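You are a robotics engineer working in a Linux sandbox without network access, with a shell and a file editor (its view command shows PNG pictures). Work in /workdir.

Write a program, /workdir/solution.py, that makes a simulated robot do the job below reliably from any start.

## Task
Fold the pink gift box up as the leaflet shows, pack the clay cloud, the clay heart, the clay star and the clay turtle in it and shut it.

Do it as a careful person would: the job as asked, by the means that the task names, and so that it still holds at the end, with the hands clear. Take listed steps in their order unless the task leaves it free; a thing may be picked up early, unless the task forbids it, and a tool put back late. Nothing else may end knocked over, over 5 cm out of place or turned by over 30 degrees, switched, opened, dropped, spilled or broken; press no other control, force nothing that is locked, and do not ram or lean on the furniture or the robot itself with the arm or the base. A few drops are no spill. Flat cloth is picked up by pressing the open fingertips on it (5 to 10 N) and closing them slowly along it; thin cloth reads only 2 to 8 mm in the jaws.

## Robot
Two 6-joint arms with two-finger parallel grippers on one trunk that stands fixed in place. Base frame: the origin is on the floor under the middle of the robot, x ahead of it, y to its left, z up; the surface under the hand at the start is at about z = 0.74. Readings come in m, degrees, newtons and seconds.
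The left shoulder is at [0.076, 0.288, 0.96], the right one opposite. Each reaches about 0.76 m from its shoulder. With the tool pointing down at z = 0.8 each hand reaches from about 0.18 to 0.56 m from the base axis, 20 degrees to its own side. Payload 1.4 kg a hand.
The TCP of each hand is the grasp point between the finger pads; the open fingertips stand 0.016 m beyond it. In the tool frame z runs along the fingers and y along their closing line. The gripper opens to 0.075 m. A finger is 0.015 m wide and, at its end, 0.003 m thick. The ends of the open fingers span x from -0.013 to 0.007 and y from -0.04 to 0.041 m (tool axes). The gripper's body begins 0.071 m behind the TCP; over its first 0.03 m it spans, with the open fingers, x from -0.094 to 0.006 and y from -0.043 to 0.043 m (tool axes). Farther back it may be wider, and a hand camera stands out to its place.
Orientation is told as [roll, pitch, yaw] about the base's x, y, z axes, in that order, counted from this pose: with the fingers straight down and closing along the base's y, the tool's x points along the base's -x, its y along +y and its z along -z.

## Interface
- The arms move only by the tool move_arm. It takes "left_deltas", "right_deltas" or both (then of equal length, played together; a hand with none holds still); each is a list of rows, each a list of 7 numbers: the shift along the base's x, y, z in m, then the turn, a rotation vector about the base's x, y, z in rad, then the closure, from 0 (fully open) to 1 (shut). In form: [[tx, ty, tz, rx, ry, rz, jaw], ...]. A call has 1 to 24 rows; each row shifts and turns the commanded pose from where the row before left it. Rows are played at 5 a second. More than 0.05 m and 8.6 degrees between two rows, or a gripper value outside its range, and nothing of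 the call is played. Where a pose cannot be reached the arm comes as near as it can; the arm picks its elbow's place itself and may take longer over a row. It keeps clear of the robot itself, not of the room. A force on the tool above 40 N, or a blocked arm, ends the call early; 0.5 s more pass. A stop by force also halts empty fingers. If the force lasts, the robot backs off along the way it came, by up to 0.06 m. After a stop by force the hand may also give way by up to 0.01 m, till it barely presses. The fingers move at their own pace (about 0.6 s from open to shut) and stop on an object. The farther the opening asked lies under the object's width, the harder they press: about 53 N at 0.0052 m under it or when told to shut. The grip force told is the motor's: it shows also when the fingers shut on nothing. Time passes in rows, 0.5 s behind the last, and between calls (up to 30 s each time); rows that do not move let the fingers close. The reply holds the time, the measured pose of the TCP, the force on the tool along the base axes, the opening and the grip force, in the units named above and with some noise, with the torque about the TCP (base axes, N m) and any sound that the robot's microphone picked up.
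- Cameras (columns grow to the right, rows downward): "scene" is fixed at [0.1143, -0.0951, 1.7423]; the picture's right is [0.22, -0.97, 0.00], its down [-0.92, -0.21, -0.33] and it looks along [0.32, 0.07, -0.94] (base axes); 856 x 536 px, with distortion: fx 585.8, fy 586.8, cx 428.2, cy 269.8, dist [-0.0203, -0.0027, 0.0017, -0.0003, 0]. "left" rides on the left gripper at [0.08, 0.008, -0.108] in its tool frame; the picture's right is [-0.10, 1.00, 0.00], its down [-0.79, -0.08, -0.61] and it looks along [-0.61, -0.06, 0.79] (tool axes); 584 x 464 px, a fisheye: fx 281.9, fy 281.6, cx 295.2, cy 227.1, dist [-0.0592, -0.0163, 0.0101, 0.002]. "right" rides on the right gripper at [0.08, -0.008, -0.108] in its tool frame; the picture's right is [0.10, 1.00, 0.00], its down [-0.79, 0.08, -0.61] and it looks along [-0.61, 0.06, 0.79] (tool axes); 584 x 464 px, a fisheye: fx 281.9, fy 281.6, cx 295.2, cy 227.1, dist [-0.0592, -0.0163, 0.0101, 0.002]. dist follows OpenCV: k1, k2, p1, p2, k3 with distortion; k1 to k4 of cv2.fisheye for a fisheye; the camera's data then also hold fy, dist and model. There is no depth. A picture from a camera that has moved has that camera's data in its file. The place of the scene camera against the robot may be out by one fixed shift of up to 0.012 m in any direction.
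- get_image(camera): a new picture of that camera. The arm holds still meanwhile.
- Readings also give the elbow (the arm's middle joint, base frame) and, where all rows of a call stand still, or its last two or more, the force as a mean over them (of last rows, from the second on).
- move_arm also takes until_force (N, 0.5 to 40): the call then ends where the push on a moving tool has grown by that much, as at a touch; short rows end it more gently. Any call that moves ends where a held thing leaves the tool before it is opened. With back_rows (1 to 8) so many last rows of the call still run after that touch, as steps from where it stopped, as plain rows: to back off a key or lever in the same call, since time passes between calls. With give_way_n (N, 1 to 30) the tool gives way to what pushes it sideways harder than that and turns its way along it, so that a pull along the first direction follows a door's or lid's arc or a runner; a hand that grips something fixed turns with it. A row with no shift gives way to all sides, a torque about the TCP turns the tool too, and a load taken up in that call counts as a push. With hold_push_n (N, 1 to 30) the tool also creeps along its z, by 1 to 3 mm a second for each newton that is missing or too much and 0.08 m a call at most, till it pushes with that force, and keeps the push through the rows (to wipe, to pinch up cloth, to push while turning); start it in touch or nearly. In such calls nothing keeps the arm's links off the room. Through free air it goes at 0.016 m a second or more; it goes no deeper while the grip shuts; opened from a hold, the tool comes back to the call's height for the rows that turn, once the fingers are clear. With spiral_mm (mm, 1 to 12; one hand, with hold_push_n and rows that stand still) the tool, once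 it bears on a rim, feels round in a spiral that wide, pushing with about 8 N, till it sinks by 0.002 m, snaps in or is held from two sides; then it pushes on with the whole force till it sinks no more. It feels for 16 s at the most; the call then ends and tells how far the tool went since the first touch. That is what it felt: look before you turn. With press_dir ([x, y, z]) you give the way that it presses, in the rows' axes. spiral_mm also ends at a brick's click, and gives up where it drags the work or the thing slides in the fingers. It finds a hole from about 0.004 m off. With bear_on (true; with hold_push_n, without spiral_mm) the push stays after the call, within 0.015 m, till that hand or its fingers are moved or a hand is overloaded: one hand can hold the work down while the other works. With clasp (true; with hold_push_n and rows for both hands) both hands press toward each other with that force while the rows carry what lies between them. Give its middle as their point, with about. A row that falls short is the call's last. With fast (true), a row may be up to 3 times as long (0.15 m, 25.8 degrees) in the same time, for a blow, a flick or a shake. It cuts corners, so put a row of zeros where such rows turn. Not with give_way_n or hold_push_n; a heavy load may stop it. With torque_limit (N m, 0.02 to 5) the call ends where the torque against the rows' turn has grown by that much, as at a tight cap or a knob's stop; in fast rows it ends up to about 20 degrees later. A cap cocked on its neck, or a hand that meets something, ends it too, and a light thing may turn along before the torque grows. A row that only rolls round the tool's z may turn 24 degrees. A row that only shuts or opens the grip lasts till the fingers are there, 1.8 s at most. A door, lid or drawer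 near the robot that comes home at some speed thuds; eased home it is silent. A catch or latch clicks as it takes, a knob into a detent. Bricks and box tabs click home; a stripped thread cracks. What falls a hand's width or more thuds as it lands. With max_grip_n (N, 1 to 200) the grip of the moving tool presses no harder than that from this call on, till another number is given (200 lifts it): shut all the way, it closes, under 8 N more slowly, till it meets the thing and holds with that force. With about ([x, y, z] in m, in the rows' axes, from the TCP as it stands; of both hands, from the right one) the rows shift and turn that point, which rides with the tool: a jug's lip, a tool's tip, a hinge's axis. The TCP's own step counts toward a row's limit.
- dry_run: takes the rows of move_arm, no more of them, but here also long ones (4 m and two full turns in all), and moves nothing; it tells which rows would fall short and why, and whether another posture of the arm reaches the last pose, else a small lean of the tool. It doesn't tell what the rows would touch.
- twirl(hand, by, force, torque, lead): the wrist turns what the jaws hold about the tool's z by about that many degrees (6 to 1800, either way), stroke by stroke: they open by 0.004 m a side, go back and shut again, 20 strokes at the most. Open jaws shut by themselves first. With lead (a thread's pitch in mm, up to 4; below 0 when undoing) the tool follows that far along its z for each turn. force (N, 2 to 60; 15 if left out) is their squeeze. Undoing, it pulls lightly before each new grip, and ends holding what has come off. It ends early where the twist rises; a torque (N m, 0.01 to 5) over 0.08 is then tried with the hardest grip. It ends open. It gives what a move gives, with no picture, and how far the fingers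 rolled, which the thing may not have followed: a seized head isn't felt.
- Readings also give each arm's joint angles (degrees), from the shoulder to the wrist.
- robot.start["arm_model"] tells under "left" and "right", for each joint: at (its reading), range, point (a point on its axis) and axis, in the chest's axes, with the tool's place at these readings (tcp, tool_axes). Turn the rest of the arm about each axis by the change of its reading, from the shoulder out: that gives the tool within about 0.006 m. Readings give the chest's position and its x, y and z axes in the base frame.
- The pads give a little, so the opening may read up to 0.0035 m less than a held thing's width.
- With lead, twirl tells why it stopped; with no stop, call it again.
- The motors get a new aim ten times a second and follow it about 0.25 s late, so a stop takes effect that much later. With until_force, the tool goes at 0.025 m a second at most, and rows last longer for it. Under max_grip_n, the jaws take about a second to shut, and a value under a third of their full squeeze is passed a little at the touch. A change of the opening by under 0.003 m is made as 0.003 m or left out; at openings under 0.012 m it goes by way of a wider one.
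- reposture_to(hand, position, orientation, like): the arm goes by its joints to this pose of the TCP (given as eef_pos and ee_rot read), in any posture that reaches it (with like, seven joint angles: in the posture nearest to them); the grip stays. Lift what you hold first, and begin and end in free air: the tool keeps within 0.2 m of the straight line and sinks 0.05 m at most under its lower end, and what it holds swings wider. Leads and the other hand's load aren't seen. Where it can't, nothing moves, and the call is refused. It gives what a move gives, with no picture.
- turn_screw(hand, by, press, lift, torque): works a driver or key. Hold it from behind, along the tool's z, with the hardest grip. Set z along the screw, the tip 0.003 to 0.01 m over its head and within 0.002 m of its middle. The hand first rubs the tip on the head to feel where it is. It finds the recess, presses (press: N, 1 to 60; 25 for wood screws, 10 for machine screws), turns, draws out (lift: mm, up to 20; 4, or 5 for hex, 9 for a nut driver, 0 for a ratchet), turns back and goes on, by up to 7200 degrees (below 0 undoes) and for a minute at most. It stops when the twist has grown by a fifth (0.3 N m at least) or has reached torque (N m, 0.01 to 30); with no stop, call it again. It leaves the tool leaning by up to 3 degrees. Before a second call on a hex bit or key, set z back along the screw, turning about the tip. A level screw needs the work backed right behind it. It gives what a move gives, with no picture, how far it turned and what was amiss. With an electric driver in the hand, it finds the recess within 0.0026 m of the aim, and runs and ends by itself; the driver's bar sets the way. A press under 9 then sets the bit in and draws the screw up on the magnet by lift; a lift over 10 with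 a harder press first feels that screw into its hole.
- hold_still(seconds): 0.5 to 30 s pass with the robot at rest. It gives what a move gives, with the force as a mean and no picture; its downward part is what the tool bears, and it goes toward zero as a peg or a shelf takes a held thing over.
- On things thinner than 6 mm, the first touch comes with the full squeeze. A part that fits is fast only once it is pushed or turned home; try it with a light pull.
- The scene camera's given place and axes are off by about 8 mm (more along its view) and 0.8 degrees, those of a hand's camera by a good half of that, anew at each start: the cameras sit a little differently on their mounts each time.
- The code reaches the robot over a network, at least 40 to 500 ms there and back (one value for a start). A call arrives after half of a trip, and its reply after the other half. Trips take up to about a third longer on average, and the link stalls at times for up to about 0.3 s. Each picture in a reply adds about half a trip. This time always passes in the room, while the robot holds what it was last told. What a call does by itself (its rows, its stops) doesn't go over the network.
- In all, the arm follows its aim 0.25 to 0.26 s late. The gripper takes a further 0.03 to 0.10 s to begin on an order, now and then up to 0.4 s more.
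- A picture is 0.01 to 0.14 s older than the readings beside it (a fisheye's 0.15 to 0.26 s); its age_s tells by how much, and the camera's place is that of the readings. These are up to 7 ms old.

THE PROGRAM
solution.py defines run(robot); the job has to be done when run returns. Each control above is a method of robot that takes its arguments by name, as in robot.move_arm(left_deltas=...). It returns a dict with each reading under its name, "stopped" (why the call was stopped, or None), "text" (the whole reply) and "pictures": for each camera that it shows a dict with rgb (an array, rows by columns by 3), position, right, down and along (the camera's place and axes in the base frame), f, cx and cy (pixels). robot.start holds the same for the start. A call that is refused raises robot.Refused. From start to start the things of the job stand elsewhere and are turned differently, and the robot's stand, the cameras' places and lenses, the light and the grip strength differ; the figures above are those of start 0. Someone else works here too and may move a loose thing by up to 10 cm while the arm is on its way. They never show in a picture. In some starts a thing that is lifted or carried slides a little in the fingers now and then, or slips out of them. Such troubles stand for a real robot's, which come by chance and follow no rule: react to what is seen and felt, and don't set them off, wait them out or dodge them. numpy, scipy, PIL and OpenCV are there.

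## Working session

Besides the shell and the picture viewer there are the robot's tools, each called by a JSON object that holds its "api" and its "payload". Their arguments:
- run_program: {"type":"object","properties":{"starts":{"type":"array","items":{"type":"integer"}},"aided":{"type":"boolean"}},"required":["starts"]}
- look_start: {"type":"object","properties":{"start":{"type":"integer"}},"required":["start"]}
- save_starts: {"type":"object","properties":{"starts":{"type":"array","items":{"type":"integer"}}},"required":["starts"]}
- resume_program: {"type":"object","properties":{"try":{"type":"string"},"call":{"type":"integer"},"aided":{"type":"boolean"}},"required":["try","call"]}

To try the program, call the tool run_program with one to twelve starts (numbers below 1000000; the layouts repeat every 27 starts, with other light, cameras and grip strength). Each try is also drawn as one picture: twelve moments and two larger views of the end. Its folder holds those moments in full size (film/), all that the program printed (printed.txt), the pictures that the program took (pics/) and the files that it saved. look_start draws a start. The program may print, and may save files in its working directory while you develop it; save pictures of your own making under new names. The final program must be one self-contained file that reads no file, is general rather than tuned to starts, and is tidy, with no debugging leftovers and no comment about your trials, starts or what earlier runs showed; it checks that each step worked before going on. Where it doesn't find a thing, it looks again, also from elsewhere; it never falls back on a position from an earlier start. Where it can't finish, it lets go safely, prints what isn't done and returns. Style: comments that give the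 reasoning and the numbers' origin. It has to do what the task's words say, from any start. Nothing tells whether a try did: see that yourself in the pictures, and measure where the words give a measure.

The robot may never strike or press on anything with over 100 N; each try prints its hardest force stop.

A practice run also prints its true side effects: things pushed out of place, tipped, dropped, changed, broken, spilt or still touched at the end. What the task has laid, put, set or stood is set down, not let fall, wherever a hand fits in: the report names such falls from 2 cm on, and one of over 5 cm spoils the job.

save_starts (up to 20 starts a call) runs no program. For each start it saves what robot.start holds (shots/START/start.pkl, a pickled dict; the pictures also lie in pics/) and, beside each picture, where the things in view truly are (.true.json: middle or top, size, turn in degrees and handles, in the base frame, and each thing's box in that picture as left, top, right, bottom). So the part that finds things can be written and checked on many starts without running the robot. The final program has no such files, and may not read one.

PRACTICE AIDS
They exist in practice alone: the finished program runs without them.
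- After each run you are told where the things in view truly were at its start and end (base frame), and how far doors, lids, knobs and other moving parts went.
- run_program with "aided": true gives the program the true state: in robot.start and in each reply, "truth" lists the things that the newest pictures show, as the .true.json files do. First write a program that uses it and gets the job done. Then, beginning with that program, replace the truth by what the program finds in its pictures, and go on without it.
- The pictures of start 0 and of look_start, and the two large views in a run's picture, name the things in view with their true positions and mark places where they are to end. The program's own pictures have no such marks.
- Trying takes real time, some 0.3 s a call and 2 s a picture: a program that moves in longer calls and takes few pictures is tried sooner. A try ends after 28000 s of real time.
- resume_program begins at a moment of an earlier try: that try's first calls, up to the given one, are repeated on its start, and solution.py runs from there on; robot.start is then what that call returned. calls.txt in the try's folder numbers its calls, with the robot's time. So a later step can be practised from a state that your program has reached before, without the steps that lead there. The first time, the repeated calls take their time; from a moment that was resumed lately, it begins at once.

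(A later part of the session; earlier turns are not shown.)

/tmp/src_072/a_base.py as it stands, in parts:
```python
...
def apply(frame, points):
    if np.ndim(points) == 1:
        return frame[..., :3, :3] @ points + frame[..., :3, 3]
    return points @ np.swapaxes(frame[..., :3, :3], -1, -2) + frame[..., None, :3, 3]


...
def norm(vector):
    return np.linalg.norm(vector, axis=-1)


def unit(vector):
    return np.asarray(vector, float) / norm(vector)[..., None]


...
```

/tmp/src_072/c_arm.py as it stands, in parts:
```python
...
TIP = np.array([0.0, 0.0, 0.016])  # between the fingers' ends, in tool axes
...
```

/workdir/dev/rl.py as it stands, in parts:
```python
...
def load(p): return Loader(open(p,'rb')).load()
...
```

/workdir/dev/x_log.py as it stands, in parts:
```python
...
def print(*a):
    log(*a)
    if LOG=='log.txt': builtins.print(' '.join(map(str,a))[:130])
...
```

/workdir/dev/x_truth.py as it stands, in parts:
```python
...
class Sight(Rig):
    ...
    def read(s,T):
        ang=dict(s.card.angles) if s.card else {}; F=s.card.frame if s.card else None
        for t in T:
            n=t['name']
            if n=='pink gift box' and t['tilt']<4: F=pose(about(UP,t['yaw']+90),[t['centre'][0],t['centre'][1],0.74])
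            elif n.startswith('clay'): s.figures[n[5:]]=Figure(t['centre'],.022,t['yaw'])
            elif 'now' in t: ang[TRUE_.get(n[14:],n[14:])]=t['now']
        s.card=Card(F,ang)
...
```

View /workdir/pics/a.jpg

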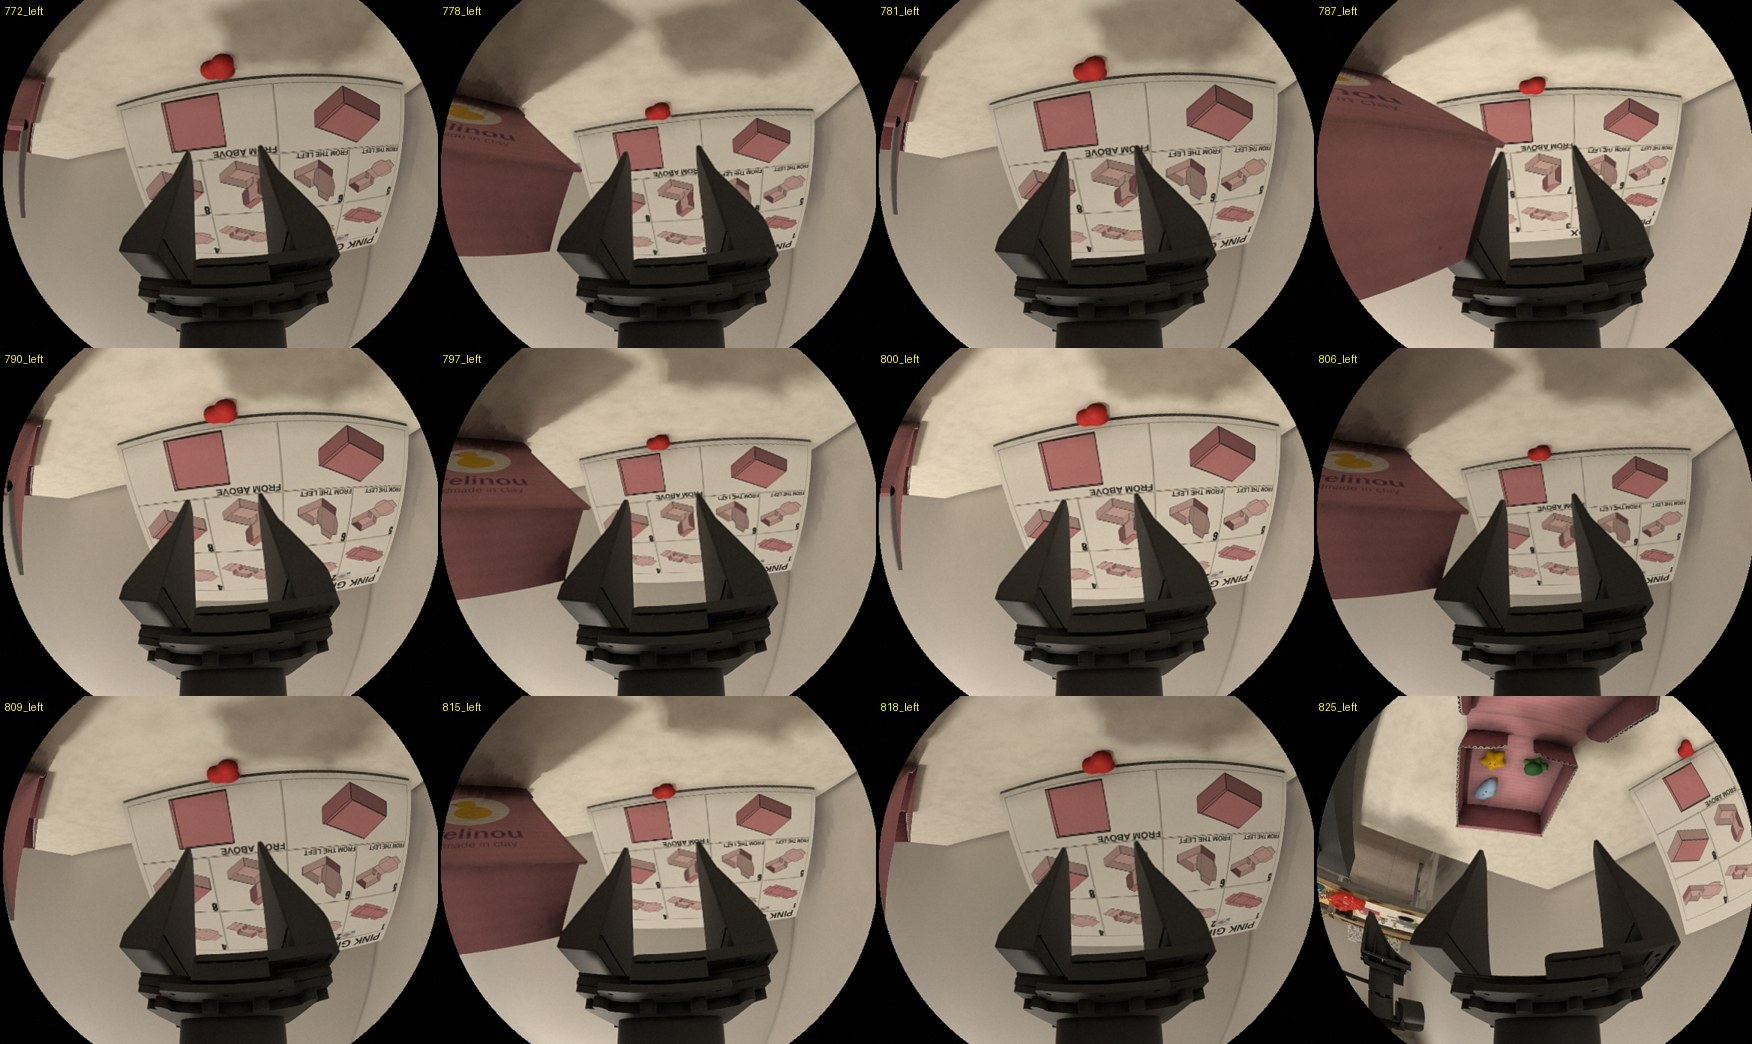

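```bash
cd /workdir
sed -n '/^class Sight/,/def find_leaflet/p' src/d_sight.py
```

```text
class Sight(Rig):
    def __init__(self, robot):
        super().__init__(robot)
        self.state, self.covariance = np.zeros(len(SPREAD)), np.diag(SPREAD ** 2)
        self.card = None
        self.figures = {}
        self.missing = set(FIGURES)  # not yet seen, or gone from where they were
        self.taken = set()  # names of the figures that are in a hand or packed, and not looked for
        self.leaflet = None
        self.room = [-np.inf, 0.45]  # y of the walls; one may stand at the left, where the arm's foot needs this much
        self.holder = None  # how a hand holds the card by a wall, if one does

    @property
    def locked(self):
        """Whether the inner wall's tabs have gone into the floor."""
        return "click" in self.heard

    @staticmethod
    def card_of(state, flat=False):
        height, *tilt = state[TILT] * (not flat)
        frame = pose(turn([*tilt, 0]) @ about(UP, np.degrees(state[2])), [*state[:2], TABLE + height])
        return Card(frame, dict(zip(FOLDS, np.degrees(state[CREASES]))))

    def camera(self, picture, state=None):
        """The camera's true pose, and how it moves with each of its errors."""
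        errors = (self.state if state is None else state)[picture.errors]
        if picture.arm:
            chain = picture.arm.chain
            tool, points, axes = chain.forward(picture.joints + errors[:6] + errors[6:12])
            moves = [twists(axes, np.array([chain.foot, *points, points[3]]))] * 2
            # The fingertips are seen, so the camera's mount can only be turned about them.
            pivot, mount = tool @ shift(TIP), shift(-TIP) @ picture.arm.mount
        else:
            pivot, mount, moves = picture.frame, np.eye(4), []
        axes = pivot[:3, :3].T
        moves += [np.hstack([0 * axes, axes]), twists(axes, pivot[:3, 3])]
        return pivot @ pose(turn(errors[-3:]), errors[-6:-3]) @ mount, np.vstack(moves)

    def fit(self, picture, mean, covariance):
        """Iterated Kalman update; the search for edges narrows from round to round."""
        state, prior = mean.copy(), np.linalg.inv(covariance)
        for number in range(10):
            card, (camera, moves) = self.card_of(state), self.camera(picture, state)
            edges = Edges(card, camera, picture)
            if len(edges.panels) < 5:
                return Fit(0, 0, mean, covariance)
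            hinges = np.array([card.axes(name) for name in FOLDS])
            slopes = np.zeros((len(edges.panels), len(state)))
            shifts, turns = edges.levers[:, 3:], edges.levers @ twists(np.eye(3), card.frame[:3, 3]).T
            slopes[:, PLACE] = np.column_stack([shifts[:, :2], turns[:, 2]])
            slopes[:, TILT] = np.column_stack([shifts[:, 2], turns[:, :2]])
            slopes[:, CREASES] = edges.levers @ twists(-hinges[:, :3, 1], hinges[:, :3, 3]).T * CARRIED_BY[edges.panels]
            slopes[:, picture.errors] = -edges.levers @ moves.T
            widths = np.clip(np.sqrt(dot(slopes @ covariance, slopes)).clip(max=22) * 1.3 * 0.68 ** number, 1.6, None)
            misses = edges.find(widths)
            found, misses, step = np.isfinite(misses), np.nan_to_num(misses), 0 * state
            # Neighbouring points share their errors, so each counts as three times as unsure as it is.
            noise = 9 * (0.6 ** 2 + (0.0006 * edges.scale) ** 2) + widths ** 2
            for _ in range(4):
                weights = found / noise / (1 + ((misses - slopes @ step) / widths) ** 2) ** 2
                information = prior + slopes.T * weights @ slopes
                step = np.linalg.solve(information, slopes.T @ (weights * misses) + prior @ (mean - state))
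            state = state + step
        return Fit(*Edges(self.card_of(state), self.camera(picture, state)[0], picture).verdict(),
                   state, np.linalg.inv(information))

    def fit_all(self, pictures, state, covariance):
        """One picture after the other; nothing is learnt from those that do not fit."""
        fits = []
        for picture in pictures:
            if picture.arm:
                state, covariance = self.reset(picture.errors.start + np.arange(6, 12), 0, POSTURE, state, covariance)
            fits.append(self.fit(picture, state, covariance))
            if fits[-1].fair:
                state, covariance = fits[-1][2:]
        return Fit(sum(fit.right for fit in fits), sum(fit.wrong for fit in fits), state, covariance)

    def reset(self, index, value, spread, state=None, covariance=None):
        """The filter's state with some of its parts known anew."""
        state = (self.state if state is None else state).copy()
        covariance = (self.covariance if covariance is None else covariance).copy()
        index = np.arange(len(state))[index]
        covariance[index], covariance[:, index] = 0, 0
        state[index], covariance[index, index] = value, np.square(spread)
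        return state, covariance

    def seeds(self, pictures, around, far, turned):
        """The few places within this distance and turn that put most of the card on pink."""
        shape = Card(np.eye(4), self.card.angles if self.card else None)
        points = np.vstack([apply(shape.frames[name], 0.8 * panel.rim[::2] + 0.2 * panel.rim.mean(0))
                            for name, panel in PANELS.items()])
        steps = np.linspace(-far, far, 25)
        places = around + np.array(list(itertools.product(steps, steps, np.arange(-turned, turned + 1, 6))))
        scores = np.zeros(len(places))
        for picture in pictures:
            worth = cv2.GaussianBlur(np.where(picture.pink, 1.0, -1.5 * ~picture.unknown), (0, 0), 4)
            frames = inverse(self.camera(picture)[0]) @ place_at(*places.T)
            for part in np.array_split(np.arange(len(places)), 1 + len(places) // 3000):
                scores[part] += sample(worth, picture.project(apply(frames[part], points)), 0).sum(1)
        found = []
        for _ in range(3):
            found.append(places[scores.argmax()])
            scores[norm((places - found[-1]) / [0.03, 0.03, 15]) < 1] = -np.inf
        return [place * [1, 1, np.pi / 180] for place in found]

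    def study(self, pictures, far=0.12, turned=30):
        """Fits the card to pictures; tells whether it is there as believed, or within this distance and turn."""
        state, covariance = self.reset(TILT, 0, [0.005, 0.05, 0.05] if self.holder else 1e-4)
        best = self.fit_creases(pictures, state, covariance)
        if not best.good:
            looser = np.zeros(len(state))
            looser[PLACE], looser[CREASES] = [0.008, 0.008, 0.05], np.radians(4 + 4 * (np.abs(state[CREASES]) > 0.1))
            looser[[CREASES.start + FOLDS.index(name) for name in TRAY if self.locked]] = 0
            looser[TILT] = np.array([0.008, 0.1, 0.1]) * bool(self.holder)
            back = np.radians(7) * np.eye(len(state))[CREASES.start + FOLDS.index("back")]
            for sign in (0, 1, -1) if self.card.angles["back"] > 12 else [0]:
                fit = self.fit_creases(pictures, state + sign * back, covariance + np.diag(looser ** 2))
                best = fit if fit.score > best.score + 10 else best
        if not best.good:
            for seed in self.seeds(pictures, flat_place(self.card.frame), far, turned):
                fit = self.fit_creases(pictures, *self.reset(PLACE, seed, [0.012, 0.012, 0.07], state, covariance))
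                if fit.good and fit.right > 45 and fit.score > best.score + 25:
                    best = fit
        if best.fair:
            self.adopt(best)
        return best.fair

    def adopt(self, fit):
        self.state, self.covariance = fit[2:]
        self.card = self.card_of(self.state, flat=True)
        for arm in self.arms:
            arm.offsets = self.state[ERRORS[arm.name]][:12].reshape(2, 6).sum(0)

    def fit_creases(self, pictures, *prior):
        """Creases that are all but unknown are tried at each of their likely rests."""
        best = self.fit_all(pictures, *prior)
        for names, rests in RESTS.items():
            index = [CREASES.start + FOLDS.index(name) for name in names]
            if prior[1][index, index].max() > np.radians(20) ** 2:
                fits = [self.fit_all(pictures, *self.reset(index, np.radians(rest), 0.2, *prior)) for rest in rests]
                scores = [fit.score for fit in fits]
                if np.ptp(scores) > 12 and max(scores) > best.score + 10:
                    best = fits[np.argmax(scores)]
                    prior = self.reset(index, best.state[index], 0.15, *prior)
        return best

    def believe(self, card, spread=0.003, loose=(), doubt=7):
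        """After a deed the card should be like this, give or take this far, and some degrees in changed creases."""
        self.state[PLACE] = flat_place(card.frame) * [1, 1, np.pi / 180]
        self.covariance[PLACE, PLACE] += np.diag([1, 1, 60]) * spread ** 2
        for index, name in enumerate(FOLDS, CREASES.start):
            if self.locked and name in TRAY:
                play = 2 if name in ("rim", "inner") else 0.5
                self.state, self.covariance = self.reset([index], np.pi / 2, np.radians(play))
            elif name in loose or abs(card.angles[name] - self.card.angles[name]) > 0.5:
                self.state, self.covariance = self.reset([index], np.radians(card.angles[name]), np.radians(doubt))
            elif max(card.angles.values()) > 10:
                # The lid's own weight and the least touch shift where the back wall rests.
                self.covariance[index, index] += np.radians(2.5 if name == "back" else 0.7) ** 2
        self.card = self.card_of(self.state, flat=True)

    def picture(self, arm, picture=None):
        name = arm.name if arm else "scene"
        if picture is None:
            if arm:
                self.wait(0.5)  # a hand's picture is a quarter of a second old
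            picture = self.robot.get_image(camera=name)["pictures"][name]
        return Picture(picture, arm, np.vstack([other.balls() for other in self.arms if other is not arm]))

    def look(self, arm, strict=True):
        """Looks with a hand's camera, or with the scene's; gives the names of the figures seen."""
        picture = self.picture(arm)
        self.believe(self.card, 0.001)
        found, seen = self.study([picture]), self.spot_figures(picture)
        if strict and not found:
            raise Trouble("the card does not look as it should")
        return seen

    def mount_camera(self, arm, pictures):
        """Shifts the camera's mount till the open fingertips are where the pictures show them."""
        tips = TIP + np.array([[0.006, side * (arm.opening / 2 + 0.0025), 0] for side in (1, -1)])
        expected = pictures[0].project(apply(inverse(arm.mount), tips))
        pixels = np.median([picture.fingertips(expected) for picture in pictures], 0)
        rays = pictures[0].rays(pixels) @ arm.mount[:3, :3].T
        across = np.eye(3) - rays[:, :, None] * rays[:, None]
        place = np.linalg.solve(across.sum(0), np.einsum("kij,kj->i", across, tips))
        if norm(place - arm.mount[:3, 3]) < 0.025:
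            arm.mount = pose(arm.mount[:3, :3], place)

    def find_blank(self, pictures):
        """Searches the table for the flat blank, and learns the arms' errors from its known cut."""
        fits, seeds = [], []
        for x, y, heading in self.seeds(pictures[:3], np.array([0.4, 0, 0]), 0.24, 177):
            # Turned end for end about a point 0.07 m toward the lid, the blank covers nearly the same ground.
            seeds += [(x, y, heading), (x + 0.14 * np.cos(heading), y + 0.14 * np.sin(heading), heading + np.pi)]
        for seed in seeds:
            seed = *seed[:2], (seed[2] + np.pi) % (2 * np.pi) - np.pi
            fits.append(self.fit_all(pictures, self.reset(PLACE, seed, 0, 0 * SPREAD)[0], np.diag(SPREAD ** 2)))
            if fits[-1].wrong < 0.08 * fits[-1].right:
                break
        best = max(fits, key=lambda fit: fit.score)
        if not best.good or best.score < 300:
            raise Trouble("the flat blank is not to be seen")
        self.adopt(best)

    def spot_figures(self, picture):
        """Notes the figures that this picture shows better than they were known, or elsewhere; gives their names."""
        camera, seen = self.camera(picture)[0], []

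        def on_table(pixels):
            rays = picture.rays(pixels) @ camera[:3, :3].T
            far = (TABLE + FIGURE_HEIGHT / 2 + 0.001 - camera[2, 3]) / np.minimum(rays[:, 2], -1e-3)
            return camera[:3, 3] + far[:, None] * rays, far, rays

        for name, mask in picture.colours.items():
            parts = ndimage.label(ndimage.binary_closing(mask, iterations=2))[0]
            sizes = np.bincount(parts.ravel())
            for part in np.argsort(-sizes[1:])[:4] + 1 if name not in self.taken else ():
                blob = parts == part
                pixels = np.argwhere(blob)[:, ::-1]
                (place,), (far,), (ray,) = on_table([pixels.mean(0)])
                # From above a figure covers some 10 square cm, from the side 5.
                area = len(pixels) * (far / picture.focal[0]) ** 2
                if len(pixels) < 14 or not 2e-4 < area < 25e-4 or not (0.1 < place[0] < 0.9 and abs(place[1]) < 0.7):
                    continue
                # The lid's outside bears a print.
                if self.card.ranges(camera[:3, 3], place[None], ["lid"])[0] < 0.9:
                    continue
                ring = ndimage.binary_dilation(blob, iterations=4) & ~ndimage.binary_dilation(blob)
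                at_border = blob[[0, -1]].any() or blob[:, [0, -1]].any()
                hidden = picture.dark[ring].mean() > 0.08 or area < 4.5e-4 or at_border
                spread = 0.001 + 0.012 * far / ray[2] ** 2 + 0.012 * hidden
                known = self.figures.get(name)
                if not known or spread < 1.3 * known.spread or norm(place - known.place) > 2 * (spread + known.spread):
                    self.figures[name] = Figure(place, on_table(pixels)[0] - place, spread)
                seen.append(name)
                self.missing.discard(name)
                break
        return seen

    def find_leaflet(self, pictures):
```

```bash
cd /workdir; cat dev/kin.py; cat dev/kin.sh; grep -n "BULK\b" src/*.py | head -3; sed -n '/^def hand_balls/,/^class Aim/p' src/c_arm.py
```

```text
"""planner-only run: every move succeeds. kin.py LAYOUT... [stop=word] [v=1]"""
import os; os.environ['OMP_NUM_THREADS']='1'
exec(open('/workdir/dev/rl.py').read()); import json,traceback
exec(open('/workdir/dev/x_truth.py').read().split('\n')[5])
O=dict(a.split('=') for a in sys.argv[1:] if '=' in a); NS=[int(a) for a in sys.argv[1:] if '=' not in a]
def play(s,rows,options):
    s.rows+=len(next(iter(rows.values())))+4
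    for a in rows:
        a.joints=a.goal.copy(); a.reading=a.chain.forward(a.joints)[0]
        a.opening=.041 if a.wanted_opening==.034 else a.wanted_opening or (.035 if 0<len(s.taken)<4 else .0087 if 'front' in [f.name for f in traceback.extract_stack()] else .0023)
    if 'lock' in [f.name for f in traceback.extract_stack()]: s.heard+='click'
Rig.play=play
def wait(s,t): s.rows+=t*5
Rig.wait=wait
def look(s,arm,strict=True,**k): s.rows+=8; return list(s.figures)
Sight.look=look; Worker.robot_allows=lambda *a: True
def survey(s):
    T={t['name']:t for f in glob.glob(f'/workdir/shots/{N%27}/pics/*.true.json') for t in json.load(open(f))['things']}; b=T['pink gift box']
    rng=np.random.default_rng(N); j=(N>=27)*1.
    s.state[PLACE]=np.array([*b['centre'][:2],np.radians((b['yaw']+270)%360-180)])+j*rng.normal(size=3)*[.01,.01,.03]; s.card=s.card_of(s.state)
    for a in s.arms: a.offsets=j*rng.normal(size=6)*np.radians([1.5,.8,.8,3,2,3])
    for k in FIGURES:
        t=T['clay '+k]; g=np.stack(np.meshgrid(np.linspace(-1,1,21),np.linspace(-1,1,21),0),-1).reshape(-1,3); g=g[norm(g)<=1]*[.026 if k=='cloud' else .019,.017,0]
        s.figures[k]=Figure(np.array([*t['centre'][:2],.75]),g@about(UP,t['yaw']).T,.002)
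    a,b=np.array(LEAF[N%27]).reshape(2,2); d=unit(b-a); A=np.array([[d[1],-d[0]],d]); s.leaflet=A,np.array([A@a-.025,A@b+[.15,.015]])
    s.missing=set(); s.bounds(np.array([[*a,0],[*b,0]]))
    if 'left' in O: s.left_end=float(O['left']); s.aside=min(.38,s.left_end+.09)
    if 'figs' in O:
        for k,p in zip(FIGURES,np.array(O['figs'].split(','),float).reshape(-1,2)): s.figures[k].place[:2]=p
        s.left_lying=set(FIGURES)
Job.survey=survey
_choose=Worker.choose
def choose(s,*a,**k):
    p=_choose(s,*a,**k); s.last=p; return p
Worker.choose=choose
_drag=Packer.drag
def drag(s,n):
    a,t,p=s.plan_drag(n); pl=s.figures[n].place; OUT.append('<%s r%.2f l%.0f ro%.0f b%.0f>'%(n[0],norm((pl-a.chain.foot)[:2]),np.degrees(np.arccos(-t[2,2])),np.degrees(np.arcsin(t[2,1])),-1e3*(apply(t,TIP+[.006,0,0])-pl)@unit(p))); _drag(s,n)
Packer.drag=drag
_next=Job.next_step
def next_step(s):
    st=_next(s)
    if st and 'first' in st[0] and O.get('shove') and not hasattr(s,'shoved'):
        s.shoved=1; rng=np.random.default_rng(N+5)
        for _ in range(200):
            a=rng.uniform(0,6.3); d=[*rng.uniform(.05,.1)*np.array([np.cos(a),np.sin(a)]),rng.uniform(-.35,.35)]; x=s.state.copy(); x[PLACE]+=d
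            if s.card_margin([s.shape()],s.card_of(x).frame[None])[0]>-.5: s.state=x; s.card=s.card_of(x); OUT.append('shove%s'%np.round(d,2)); break
    if O.get('f') and st and 'first' in st[0]: OUT.append(str([(k[0],*f.place[:2].round(2).tolist()) for k,f in s.figures.items()]))
    if s.name: OUT.append(s.name+(':%.2f'%s.last.score if s.last else '')+('@%.2f,%.2f,%.0f'%tuple(flat_place(s.card.frame)) if O.get('v') and s.last else ''))
    s.last=None; s.name=st and ''.join(w[:2] for w in st[0].split() if w not in('the',))
    return None if st and O.get('stop','#') in st[0] else st
Job.next_step=next_step
def print_(*a): OUT.append('[%s]'%' '.join(map(str,a)).split(': ')[-1])
_wd=Job.withdraw
def withdraw(s):
    if O.get('why'):
        tb=sys.exc_info()[2]; fr=[f for f,_ in traceback.walk_tb(tb)]; _p(sys.exc_info()[1],[(f.f_code.co_name,f.f_lineno) for f in fr[1:]]); globals()['FR']={f.f_code.co_name:f.f_locals for f in fr}; exec(open(O['why']).read(),globals()); sys.exit()
    _wd(s)
Job.withdraw=withdraw
Job.look_round=lambda s: s.park(*s.arms)
_p=print
if 'diag' in O: exec(open('/workdir/dev/diag.py').read())
for N in NS:
    OUT=[]; t=time.time(); print=print_
    S=Job(types.SimpleNamespace(start=start('x_start%d'%N),Refused=KeyError)); S.rows=0; S.name=None
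    if 'job' in O: r,n=O['job'].split(':'); R=S.robot; S=job(r,int(n)); S.robot=R; S.rows=0; S.name=None; S.fickle=0; OUT.append(''); exec(O.get('do','pass'))
    try: left=S.work()
    except Exception: left=traceback.format_exc()[-600:]
    print=_p; print(N,'LEFT '+left if left else 'ok','%.0fs robot %.0fs'%(time.time()-t,S.rows/5),' '.join(OUT[1:]),flush=True)
#!/bin/sh
cd /workdir; S="$1"; shift; for n in $S; do echo $n; done | xargs -P 2 -I{} sh -c "timeout 400 python3 dev/kin.py {} $* 2>&1 | tail -12"
src/c_arm.py:12:BULK = np.array([(0.085, 0, -0.112, 0.022), *[(x, y, -0.086, 0.016) for x in (-0.08, -0.008) for y in (-0.028, 0.028)],
src/c_arm.py:26:    balls += [(x, 0, -0.115, 0.01) for x in (0, 0.02, 0.04, 0.06)] + [BULK[0]]  # the camera on its stalk
src/e_work.py:107:        places, radii = apply(np.reshape(tools, margin.shape + (4, 4))[good], BULK[:, :3]), BULK[:, 3]
def hand_balls(opening, tool=np.eye(4)):
    """The gripper as balls (x, y, z, radius)."""
    balls = []
    for depth in (0.001, 0.012, 0.026, 0.042, 0.06, 0.076):
        # A finger is a pyramid: its back slants by 45 degrees, its outer face by 16.
        radius = 0.0015 + 0.145 * depth
        for x in np.linspace(0.006 - radius, radius - 0.009 - depth, 2 + int(depth / 0.018)):
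            balls += [(x, s * (opening / 2 + radius), TIP[2] - depth, radius) for s in (1, -1)]
    balls += [(x, y, -0.086, 0.016) for x in (-0.08, -0.056, -0.032, -0.008) for y in (-0.028, 0, 0.028)]
    balls += [(-0.044, 0, z, 0.034) for z in (-0.115, -0.14, -0.166)]  # the motor
    balls += [(x, 0, -0.115, 0.01) for x in (0, 0.02, 0.04, 0.06)] + [BULK[0]]  # the camera on its stalk
    return moved(np.array(balls), tool)


def moved(balls, frame):
    return np.column_stack([apply(frame, balls[:, :3]), balls[:, 3]])


def apart(balls, others):
    return (cdist(balls[:, :3], others[:, :3]) - balls[:, 3:] - others[:, 3]).min(initial=1)


def from_stand(points):
    return np.maximum(points[..., 0] - STAND[0], points[..., 2] - STAND[1])


def backed(tool, distance):
    return tool @ shift([0, 0, -distance])


class Aim:
```

```bash
cd /workdir; cat dev/x_log.py; grep -n "drag" runs/070_start*/log.txt | head -8; cat dev/rl.py
```

```text
# ---- development logging ----
import pickle, builtins, os, traceback, time
np.set_printoptions(suppress=True,linewidth=200,precision=3)
GUARD=globals().get('GUARD',True); LOG=globals().get('LOG','log.txt'); STOP=globals().get('STOP',None); RESUME=globals().get('RESUME',None); SAVE=globals().get('SAVE','')
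def log(*a): builtins.print(*a,file=open(LOG,'a'))
def print(*a):
    log(*a)
    if LOG=='log.txt': builtins.print(' '.join(map(str,a))[:130])
TRUE_={'front wall':'front','wall top':'rim','inner wall':'inner','back wall':'back','lid flap':'flap','left lid wing':'left wing','right lid wing':'right wing'}
def short(k): return ''.join(w[0] for w in k.split()) if ' ' in k else k
def parse(T):
    out={'angles':{},'figs':{}}
    for t in T or ():
        n=t['name']
        if n=='pink gift box': out['place']=np.array([*t['centre'][:2],(t['yaw']+270)%360-180]); out['tilt']=t['tilt']
        elif n.startswith('clay'): out['figs'][n[5:]]=np.array(t['centre']); out.setdefault('yaws',{})[n[5:]]=(t['yaw'],t.get('tilt'))
        elif 'now' in t: out['angles'][TRUE_.get(n[14:],n[14:])]=t['now']
    return out
class Counted:
    def __init__(s,robot,n=0): s.r=robot; s.n=n; s.start=robot.start; s.Refused=robot.Refused; s.clock=0; s.truth=None; s.moves=[]; s.job=None
    def __getattr__(s,k):
        def f(**kw):
            s.n+=1; r=getattr(s.r,k)(**kw); s.clock=r.get('clock',s.clock)
            if k=='get_image': s.truth=r.get('truth'); s.pic={a:b for a,b in r['pictures'][kw['camera']].items() if a!='rgb' or SAVE}
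            elif k!='dry_run':
                ex={a:b for a,b in r.items() if not a.startswith(('left_','right_','chest','left joints','right joints')) and a not in('text','clock','truth','pictures','stops so far') and not a.startswith(('stopped in','head pan','hardest press')) and b}
                if ex: log('   !!',s.n,str(ex)[:300])
                fr=[f.name for f in traceback.extract_stack()[:-1] if f.name not in('play','move','work','run','<lambda>','f','<module>')][-3:]
                s.moves.append(dict(n=s.n,clock=s.clock,by=fr,r={a:b for a,b in r.items() if a.startswith(('left_','right_'))},card=s.job.card and (s.job.card.frame,s.job.card.angles),aim={a.name:(a.aim.tool,a.force,a.point,a.wanted_opening,a.offsets) for a in s.job.arms}))
            return r
        return f
LOOKS=[]
_picture=Sight.picture
def picture(s,arm,pic=None):
    p=_picture(s,arm,pic); r=s.robot; p.truth=parse(r.truth)
    p.entry=dict(n=r.n,cam=arm.name if arm else 'scene',pic=r.pic,truth=p.truth,arms={a.name:(a.joints,a.goal,a.offsets,a.mount,a.opening,a.wanted_opening) for a in s.arms}); LOOKS.append(p.entry); return p
Sight.picture=picture
def errors(s,T):
    d=flat_place(s.card.frame)-T.get('place',flat_place(s.card.frame)); d[2]=(d[2]+180)%360-180
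    return d,{k:s.card.angles[k]-v for k,v in T['angles'].items()}
_fit=Sight.fit_all; FITS=[]
def fit(s,*a): FITS.append(_fit(s,*a)); return FITS[-1]
Sight.fit_all=fit
_study=Sight.study
def study(s,ps,*a):
    p=ps[0]; p.entry['prior']=(s.state.copy(),s.covariance.copy()); p.entry['held']=bool(s.holder); p.entry['with']=[q.entry['n'] for q in ps]; FITS.clear(); ok=_study(s,ps,*a); T=dict(angles={})
    for q in ps[::-1]: T['angles'].update(q.truth['angles']); T.update({k:v for k,v in q.truth.items() if k!='angles'})
    d,da=errors(s,T); p.entry['post']=s.state.copy(); f=max(FITS,key=lambda f:f.score)
    log('   look',s.robot.n,''.join(q.entry['cam'][0] for q in ps),'BAD' if not ok else 'ok' if f.good else 'fair','%d/%d'%(f.right,f.wrong),*(['x%d'%len(FITS)] if len(FITS)>1 else []),(d*[1e3,1e3,1]).round().astype(int),*(['tilt',T['tilt']] if T.get('tilt',0)>1 else []),' '.join('%s=%.0f%+.0f'%(short(k),T['angles'][k],v) for k,v in da.items() if abs(v)>4.5))
    return ok
Sight.study=study
_choose=Worker.choose
def choose(s,*a,**k):
    t=time.time(); p=_choose(s,*a,**k); w,h=p.way,p.helper
    log('   plan',getattr(w,'name',''),w.arm.name,flat_place(p.frame).round(2),'score %.2f'%p.score,h and (h.wall,round(h.cost,2)),'%.1fs'%(time.time()-t)); return p
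Worker.choose=choose
_allows=Worker.robot_allows
def allows(s,*a):
    ok=_allows(s,*a)
    if not ok: log('   refused by dry run')
    return ok
Worker.robot_allows=allows
def peek(s,arm,tag):
    s.robot.get_image(camera=arm.name if arm else 'scene'); T=parse(s.robot.truth); LOOKS.append(dict(n=s.robot.n,cam=arm.name if arm else 'scene',pic=s.robot.pic,truth=T,arms={a.name:(a.joints,a.goal,a.offsets,a.mount,a.opening,a.wanted_opening) for a in s.arms}))
    d,da=errors(s,T); log('   peek',s.robot.n,tag,(d*[1e3,1e3,1]).round().astype(int),'tilt',T.get('tilt'),' '.join('%s=%.0f'%(short(k),v) for k,v in sorted(T['angles'].items()) if abs(v)>3))
if globals().get('PEEK'):
    def wrap(cls,name,when):
        f=getattr(cls,name)
        def g(s,*a,**k):
            if name=='wait':
                f(s,*a,**k)
                if a[0]>=DWELL: peek(s,s.holder and s.other(s.holder.arm) if 'crease' in [x.name for x in traceback.extract_stack()] else s.holder and s.holder.arm,'dwell')
                return
            peek(s,a[0],name); return f(s,*a,**k)
        setattr(cls,name,g)
    wrap(Worker,'clamp',0); wrap(Rig,'wait',1)
if globals().get('STEERPEEK'):
    _steer=Rig.steer
    def steer(s,arm,*a,**k):
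        f=_steer(s,arm,*a,**k); peek(s,arm,'steer'); return f
    Rig.steer=steer
    _loosely=Rig.loosely
    def loosely(s,arm,*a,**k):
        _loosely(s,arm,*a,**k)
        if traceback.extract_stack()[-2].name=='lock': peek(s,arm,'squeeze op %.1f g %.1f'%(arm.opening*1e3,arm.grip))
    Rig.loosely=loosely
    _off=Worker.lift_off
    def off(s,arm,*more):
        if traceback.extract_stack()[-2].name in('lock','shut'): peek(s,arm,'off')
        _off(s,arm,*more)
    Worker.lift_off=off
    _leave=Worker.open_and_leave
    def leave(s,arm):
        if 'front' in [x.name for x in traceback.extract_stack()]: peek(s,arm,'leave')
        _leave(s,arm)
    Worker.open_and_leave=leave
if globals().get('MOVEPEEK'):
    _move=Rig.move
    def move(s,paths,*a,**k):
        _move(s,paths,*a,**k); st=[x.name for x in traceback.extract_stack()[-3:-1]]
        if st[1] in MOVEPEEK or st[1]=='loosely' and st[0] in MOVEPEEK: peek(s,None,'move')
    Rig.move=move
_check=Packer.check_figure
def check(s,arm,name):
    T=parse(s.robot.truth); line=traceback.extract_stack()[-2].lineno; first=getattr(s,'lastcheck',1e9)>=line; s.lastcheck=line
    if first and name in T['figs']:
        y=np.degrees(np.arctan2(*arm.tool[1::-1,1])); s.graspline='   grasp %d %s %s rel %.0f lean %.0f tilt %s at %s tipz %.1f op'%(s.robot.n,name,arm.name,(y-T['yaws'][name][0])%180,np.degrees(np.arccos(-arm.tool[2,2])),T['yaws'][name][1],(apply(inverse(arm.tool),T['figs'][name])*1e3).round(1),(apply(arm.tool,TIP)[2]-TABLE)*1e3)
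    elif first: s.graspline='   grasp ?'
    log(s.graspline if first else '      then','%.1f g %.0f'%(arm.opening*1e3,arm.grip)); _check(arm,name)
Packer.check_figure=check
_rebase=Arm.rebase
def rebase(s):
    miss=gap(s.chain.forward(s.goal)[0],s.reading)
    if norm(miss*[1,1,1,.2,.2,.2])>.008: log('   rebase',JOB.robot.n,s.name,(miss[:3]*1e3).round(),np.degrees(miss[3:]).round(1))
    _rebase(s)
Arm.rebase=rebase
_withdraw=Job.withdraw; TROUBLES=[]
def withdraw(s):
    e=sys.exc_info()
    if e[2]: TROUBLES.append(1); log('   at',s.robot.n,[(f.name,f.lineno) for f in traceback.extract_tb(e[2])[1:]])
    _withdraw(s)
Job.withdraw=withdraw
import sys
_next=Job.next_step
def dump(s): pickle.dump(dict(looks=LOOKS,moves=s.robot.moves),open(SAVE+'log.pkl','wb'))
def next_step(s):
    step=_next(s); r=s.robot; T=parse(r.truth)
    if s.card:
        log('  state',flat_place(s.card.frame).round(3),' '.join('%s=%.0f'%(short(k),a) for k,a in s.card.angles.items() if abs(a)>3))
        if step and ('aside' in step[0] or 'pack' in step[0] or 'first' in step[0]):
            for e in LOOKS: T['figs'].update(e['truth']['figs'])
            log('  figs',' '.join('%s %s%s'%(k,(f.place[:2]*1e3).round().astype(int),((f.place-T['figs'].get(k,f.place))[:2]*1e3).round().astype(int)) for k,f in s.figures.items()))
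        if len(LOOKS)==13 and not RESUME: log('  survey',(errors(s,LOOKS[0]['truth'])[0]*[1e3,1e3,1]).round(),'leaflet',s.leaflet and (np.array([s.leaflet[1][0],[s.leaflet[1][0,0],s.leaflet[1][1,1]]])@s.leaflet[0]).ravel().round(2),'left_end %.2f'%s.left_end,[np.degrees(a.offsets).round(1).tolist() for a in s.arms])
    log('STEP',r.n,'t=%.0f'%r.clock,step and step[0]); dump(s)
    s.robot=None; pickle.dump(s,open(SAVE+'job%d.pkl'%r.n,'wb')) if not SAVE else None; s.robot=r
    if STOP and step and STOP(s,r,step[0]): print('DEV STOP before',step[0]); raise SystemExit_
    return step
Job.next_step=next_step
class Loader(pickle.Unpickler):
    def find_class(s,m,n): return globals()[n] if n in('Job','Arm','Chain','Card','Figure','Way','Stance') else super().find_class(m,n)
def _reduce(s):
    return dict.fromkeys,([],),None
class Saver(pickle.Pickler):
    def persistent_id(s,o): return o.__name__ if isinstance(o,type) and o.__name__ in('Job','Arm','Chain','Card','Figure','Way','Stance') else None
Loader.persistent_load=lambda s,n: globals()[n]
_dump=pickle.dump
class pickle_:
    load=staticmethod(lambda f: Loader(f).load()); dump=staticmethod(lambda o,f: Saver(f).dump(o))
pickle=pickle_
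_init=Job.__init__
def init(s,robot):
    global RESUME
    if isinstance(RESUME,list):
        def dist(c):
            L=[m for m in pickle.load(open('/workdir/runs/%s/log.pkl'%c[0],'rb'))['moves'] if m['n']<=c[1]][-1]
            return abs(L['clock']-robot.start['clock'])/100+sum(norm(np.subtract(L['r'][k],robot.start[k])) for k in('left_eef_pos','right_eef_pos'))*10
        RESUME=min(RESUME,key=dist); log('resumed',RESUME)
    if RESUME:
        s.__dict__.update(pickle.load(open('/workdir/runs/%s/job%d.pkl'%RESUME,'rb')).__dict__); s.robot=Counted(robot,RESUME[1])
        s.fickle=0
        for a in s.arms if not getattr(s,'mid',None) else (): a.doubts=[1,1/2,1/3]
    else: _init(s,Counted(robot))
    s.robot.job=s; globals()['JOB']=s
Job.__init__=init
_lock=Folder.lock
def lock(s,arm,stance):
    r=s.robot; s.mid=(arm,stance); log('MID',r.n); s.robot=None
    if not SAVE: pickle.dump(s,open('job%d.pkl'%r.n,'wb'))
    s.robot=r; s.mid=None; _lock(s,arm,stance)
Folder.lock=lock
_next2=Job.next_step
def next2(s):
    if getattr(s,'mid',None): m=s.mid; return 'rolling the front over',lambda: s.lock(*m),['front','rim','inner']
    return _next2(s)
Job.next_step=next2
_run=run
class SystemExit_(Exception): pass
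def run(robot):
    try: _run(robot)
    except SystemExit_: pass
    except Exception: print(traceback.format_exc()[-1200:])
    dump(JOB)
if globals().get('NOPACK'):
    _next3=Job.next_step
    def next3(s):
        if s.card and s.locked and s.card.angles['flap']>60: s.taken=set(FIGURES)
        return _next3(s)
    Job.next_step=next3
# helpers for real-run logs
import pickle,sys,time,types,glob
for f in sorted(glob.glob('/workdir/src/[a-g]_*.py')): exec(compile(open(f).read(),f,'exec'))
np.set_printoptions(suppress=True,linewidth=200,precision=2)
class Loader(pickle.Unpickler):
    def persistent_load(s,n): return globals()[n]
def load(p): return Loader(open(p,'rb')).load()
def rundir(r): return r if r.startswith('/') else '/workdir/runs/'+r
def logs(r):
    L=load(rundir(r)+'/log.pkl'); F=sorted(glob.glob(rundir(r)+'/pics/*.png'),key=lambda p:int(p.split('/')[-1].split('_')[0]))
    for e,f in zip(L['looks'][::-1],F[::-1]): e['file']=f
    return L
def start(r): return pickle.load(open('/workdir/shots/%d/start.pkl'%(int(r.split('start' if 'start' in r else 'tw')[1])%27),'rb'))
def job(r,n=None):
    ns=sorted(int(p.split('job')[-1][:-4]) for p in glob.glob(rundir(r)+'/job*.pkl')); n=max(k for k in ns if n is None or k<=n)
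    return load(rundir(r)+'/job%d.pkl'%n)
def pic(S,r,e):
    for a in S.arms: a.joints,a.goal,a.offsets,mount,a.opening,a.wanted_opening=e['arms'][a.name]
    p=dict(e['pic'])
    if 'rgb' not in p: p['rgb']=cv2.imread(e['file'])[...,::-1].copy()
    P=Picture(p,{'left':S.left,'right':S.right}.get(e['cam']),np.vstack([a.balls() for a in S.arms if a.name!=e['cam']])); P.entry=e; return P
def draw(S,p,state=None,tag=''):
    state=S.state if state is None else state
    im=p.rgb[...,::-1].copy(); e=Edges(S.card_of(state),S.camera(p,state)[0],p)
    if len(e.panels):
        m=e.find(np.full(len(e.panels),2.5))
        for c,f,x in zip(e.centres,e.free,m): cv2.circle(im,tuple((c*16).astype(int)),18,((0,200,0) if f else (255,128,0)) if abs(x)<2.5 else (0,0,255),-1,cv2.LINE_AA,4)
    im=cv2.resize(im,(584,464)); cv2.putText(im,'%d %s'%(p.entry['n'],tag),(4,18),0,.6,(0,255,255),2); return im
def sheet(ims,path='/workdir/pics/a.jpg',cols=3,scale=1):
    ims=ims+[0*ims[0]]*(-len(ims)%cols); im=np.vstack([np.hstack(ims[i:i+cols]) for i in range(0,len(ims),cols)]); cv2.imwrite(path,cv2.resize(im,None,fx=scale,fy=scale,interpolation=cv2.INTER_AREA))
def show(r,ns,scale=.8,cols=3):
    L=logs(r); ims=[]
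    for e in L['looks']:
        if e['n'] in ns:
            S=job(r,max(e['n'],60)) if not r.startswith('/') else Job(types.SimpleNamespace(start=start(r))); p=pic(S,r,e)
            for a in S.arms: a.mount=e['arms'][a.name][3]
            ims.append(draw(S,p,e.get('post',S.state)))
    sheet(ims,scale=scale,cols=cols)
def moves(r,a,b,hand):
    for m in logs(r)['moves']:
        if a<=m['n']<=b:
            R=m['r']; T,F,pt,op,off=m['aim'][hand]; q=np.radians(R[hand+'_joint angles'] if hand+'_joint angles' in R else R[hand+'_joints'])[Chain.REAL]
            ch=Chain(start(r)['arm_model'][hand],np.array(start(r)['chest position'])); tool=pose(Rotation.from_euler('xyz',R[hand+'_ee_rot'],degrees=True).as_matrix()@TOOL_DOWN,R[hand+'_eef_pos']); tool=ch.forward(ch.solve(tool)[0]+off)[0]
            print(m['n'],'/'.join(m['by'][-2:]),'tip',((apply(tool,TIP)-[0,0,TABLE])*1e3).round(),'off',((apply(tool,TIP)-apply(T,TIP))*1e3).round(),'z',tool[:3,2],'q',np.degrees(q).round(),'F',F.round(),R[hand+'_contact_force'],'op %.1f'%(R[hand+'_opening']*1e3),'g',R[hand+'_gripper_force'])
def fingers(r,a,b,hand,truth=True):
    """both fingertips in the box's true axes (mm)"""
    L=logs(r); ch=Chain(start(r)['arm_model'][hand],np.array(start(r)['chest position']))
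    for m in L['moves']:
        if a<=m['n']<=b:
            R=m['r']; T,F,pt,op,off=m['aim'][hand]; tool=pose(Rotation.from_euler('xyz',R[hand+'_ee_rot'],degrees=True).as_matrix()@TOOL_DOWN,R[hand+'_eef_pos']); tool=ch.forward(ch.solve(tool)[0]+off)[0]
            e=([e for e in L['looks'] if 'place' in e['truth']][:1]+[e for e in L['looks'] if e['n']<=m['n'] and 'place' in e['truth']])[-1]; B=inverse(place_at(*e['truth']['place']) if truth else m['card'][0]); o=R[hand+'_opening']
            f=lambda t,o: sorted([tuple((apply(B@t,TIP+[0,s*o/2,0])*1e3).round().astype(int).tolist()) for s in (1,-1)])
            print(m['n'],m['by'][-1],*f(tool,o),'aim',*f(T,op),'F',(B[:3,:3]@F).round(1),(-B[:3,:3]@R[hand+'_contact_force']).round(1),'op %.1f'%(o*1e3),'g',R[hand+'_gripper_force'])
```

```bash
cd /workdir; cat > /tmp/q1.py <<'E'
exec(open('/workdir/dev/rl.py').read())
for d in sorted(glob.glob('/workdir/runs/06[5-9]_start*')+glob.glob('/workdir/runs/070_start*')):
    r=d.split('/')[-1]
    try: L=load(d+'/log.pkl')
    except Exception: continue
    M=L['moves']; ms=[m for m in M if m['by'][-2:]==['drag','loosely']]
    groups=[]
    for m in ms:
        if groups and m['n']-groups[-1][-1]['n']<=1: groups[-1].append(m)
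        else: groups.append([m])
    for g in groups:
        n=g[0]['n']; before={}; 
        for e in L['looks']:
            if e['n']<n: before.update(e['truth']['figs'])
        after=dict(before); after.update([e for e in L['looks'] if e['n']>n][0]['truth']['figs'])
        hand=max(('left','right'),key=lambda h:norm(g[0]['aim'][h][1]))
        T=g[0]['aim'][hand][0]; T2=g[1]['aim'][hand][0]; tip=apply(T,TIP+[.006,0,0]); pull=(T2-T)[:3,3]
        k=min(before,key=lambda k:norm(before[k]-tip))
        print(r,n,k,hand[0],before[k][:2],'lean %.0f roll %.0f beyond %.0f pull %.0f moved %.0f'%(np.degrees(np.arccos(-T[2,2])),np.degrees(np.arcsin(T[2,1])),-1e3*(tip-before[k])@unit(pull),1e3*norm(pull),1e3*(after[k]-before[k])@unit(pull)))
E
python3 /tmp/q1.py
```

```text
065_start10 94 turtle r [ 0.65 -0.31] lean 36 roll -0 beyond 18 pull 160 moved 173
065_start12 661 star l [0.34 0.33] lean 12 roll 0 beyond 25 pull 40 moved 49
065_start12 670 star l [0.3  0.29] lean 24 roll -10 beyond -21 pull 0 moved -12
065_start14 60 cloud l [0.52 0.11] lean 48 roll -0 beyond -12 pull 40 moved 64
065_start14 87 turtle r [ 0.77 -0.16] lean 64 roll -44 beyond 44 pull 140 moved 149
065_start14 97 turtle r [ 0.68 -0.28] lean 44 roll 0 beyond 3 pull 220 moved 232
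065_start14 141 star r [ 0.63 -0.31] lean 32 roll -0 beyond 21 pull 140 moved 155
065_start15 67 star r [ 0.72 -0.17] lean 52 roll 37 beyond 20 pull 140 moved 152
065_start18 101 star r [ 0.65 -0.22] lean 32 roll -0 beyond -5 pull 160 moved 175
065_start21 46 heart l [0.46 0.17] lean 36 roll -0 beyond 33 pull 40 moved 58
065_start24 118 turtle r [ 0.63 -0.36] lean 32 roll -0 beyond 29 pull 140 moved 156
065_start25 82 star r [ 0.62 -0.26] lean 32 roll -0 beyond 21 pull 120 moved 137
065_start8 63 turtle r [ 0.76 -0.13] lean 60 roll -42 beyond 9 pull 100 moved 98
065_start8 73 turtle r [ 0.67 -0.17] lean 40 roll 0 beyond 11 pull 40 moved 52
065_start8 82 turtle r [ 0.61 -0.16] lean 32 roll 0 beyond 12 pull 200 moved 218
065_start8 130 star r [ 0.61 -0.21] lean 28 roll 0 beyond 12 pull 120 moved 136
066_start27 80 turtle r [ 0.67 -0.24] lean 36 roll -0 beyond 2 pull 160 moved 170
066_start29 80 star r [ 0.74 -0.22] lean 52 roll 0 beyond 4 pull 140 moved 136
066_start29 146 star r [ 0.61 -0.23] lean 28 roll -0 beyond 0 pull 40 moved 51
066_start31 65 star r [ 0.57 -0.14] lean 28 roll -0 beyond 30 pull 120 moved 77
066_start33 135 star r [ 0.59 -0.35] lean 24 roll -0 beyond 24 pull 100 moved 122
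066_start37 94 turtle r [ 0.65 -0.31] lean 36 roll -0 beyond 17 pull 160 moved 169
066_start41 120 cloud l [0.52 0.11] lean 40 roll -0 beyond -7 pull 100 moved 114
066_start41 146 turtle r [ 0.77 -0.16] lean 64 roll -44 beyond 43 pull 120 moved 50
066_start41 156 turtle r [ 0.74 -0.21] lean 56 roll -39 beyond 36 pull 80 moved 81
066_start41 168 turtle r [ 0.68 -0.26] lean 40 roll -0 beyond 21 pull 180 moved 193
066_start41 212 star r [ 0.63 -0.31] lean 32 roll 0 beyond 20 pull 140 moved 157
066_start42 68 star r [ 0.72 -0.17] lean 52 roll 37 beyond 18 pull 140 moved 151
066_start51 127 turtle r [ 0.63 -0.36] lean 32 roll -0 beyond 28 pull 140 moved 155
066_start52 85 star r [ 0.62 -0.26] lean 32 roll -0 beyond 21 pull 120 moved 135
067_start58 65 star r [ 0.57 -0.14] lean 28 roll -0 beyond 29 pull 120 moved 133
067_start63 80 star r [ 0.69 -0.21] lean 44 roll -0 beyond 24 pull 80 moved 84
067_start63 90 star r [ 0.6  -0.22] lean 28 roll -0 beyond 21 pull 40 moved 56
067_start65 62 star r [ 0.62 -0.19] lean 32 roll -0 beyond 29 pull 140 moved 159
067_start65 110 turtle r [ 0.7  -0.26] lean 48 roll -0 beyond 26 pull 220 moved 236
067_start74 78 turtle r [ 0.76 -0.18] lean 60 roll -42 beyond 12 pull 120 moved 116
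067_start74 90 turtle r [ 0.65 -0.21] lean 36 roll -0 beyond 12 pull 80 moved 99
067_start76 112 star r [ 0.65 -0.33] lean 32 roll -0 beyond 10 pull 140 moved 158
067_start77 78 turtle r [ 0.7  -0.24] lean 44 roll -0 beyond 8 pull 180 moved 199
067_start80 114 turtle r [ 0.7 -0.4] lean 48 roll -0 beyond 21 pull 220 moved 237
069_start105 128 turtle r [ 0.63 -0.36] lean 32 roll -0 beyond 28 pull 140 moved 156
069_start106 81 star r [ 0.62 -0.26] lean 32 roll -0 beyond 21 pull 120 moved 137
069_start111 46 turtle r [ 0.22 -0.06] lean 40 roll 29 beyond 20 pull 40 moved 48
069_start123 98 star r [ 0.72 -0.17] lean 52 roll 37 beyond 17 pull 240 moved 242
069_start84 47 turtle r [ 0.22 -0.06] lean 40 roll 29 beyond 17 pull 60 moved 66
069_start84 126 heart r [ 0.59 -0.27] lean 52 roll -0 beyond 21 pull 60 moved 64
069_start85 64 star r [ 0.57 -0.14] lean 28 roll 0 beyond 29 pull 120 moved 131
069_start90 120 star r [ 0.69 -0.21] lean 44 roll -0 beyond 22 pull 200 moved 207
069_start96 102 star r [ 0.72 -0.17] lean 52 roll -37 beyond 19 pull 240 moved 239
069_start99 84 star r [ 0.62 -0.23] lean 28 roll -0 beyond -0 pull 100 moved 114
070_start101 117 turtle r [ 0.76 -0.18] lean 60 roll -42 beyond 13 pull 120 moved 122
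070_start101 129 turtle r [ 0.65 -0.22] lean 36 roll -0 beyond 15 pull 200 moved 221
070_start106 80 star r [ 0.62 -0.26] lean 32 roll -0 beyond 21 pull 120 moved 135
070_start111 46 turtle r [ 0.22 -0.06] lean 40 roll 29 beyond 20 pull 40 moved 47
070_start111 124 heart r [ 0.59 -0.27] lean 52 roll -0 beyond 25 pull 60 moved 62
070_start111 677 cloud l [0.64 0.15] lean 36 roll -0 beyond 22 pull 160 moved 180
070_start84 47 turtle r [ 0.22 -0.06] lean 40 roll 29 beyond 17 pull 60 moved 71
070_start84 131 heart r [ 0.59 -0.27] lean 52 roll -0 beyond 24 pull 60 moved 62
070_start84 694 cloud l [0.64 0.15] lean 36 roll -0 beyond 21 pull 140 moved 156
070_start85 65 star r [ 0.57 -0.14] lean 28 roll -0 beyond 31 pull 120 moved 132
070_start92 64 star r [ 0.62 -0.19] lean 32 roll -0 beyond 30 pull 140 moved 159
070_start92 105 turtle r [ 0.7  -0.26] lean 48 roll -0 beyond 26 pull 220 moved 234
070_start96 102 star r [ 0.72 -0.17] lean 52 roll -37 beyond 19 pull 240 moved 250
```

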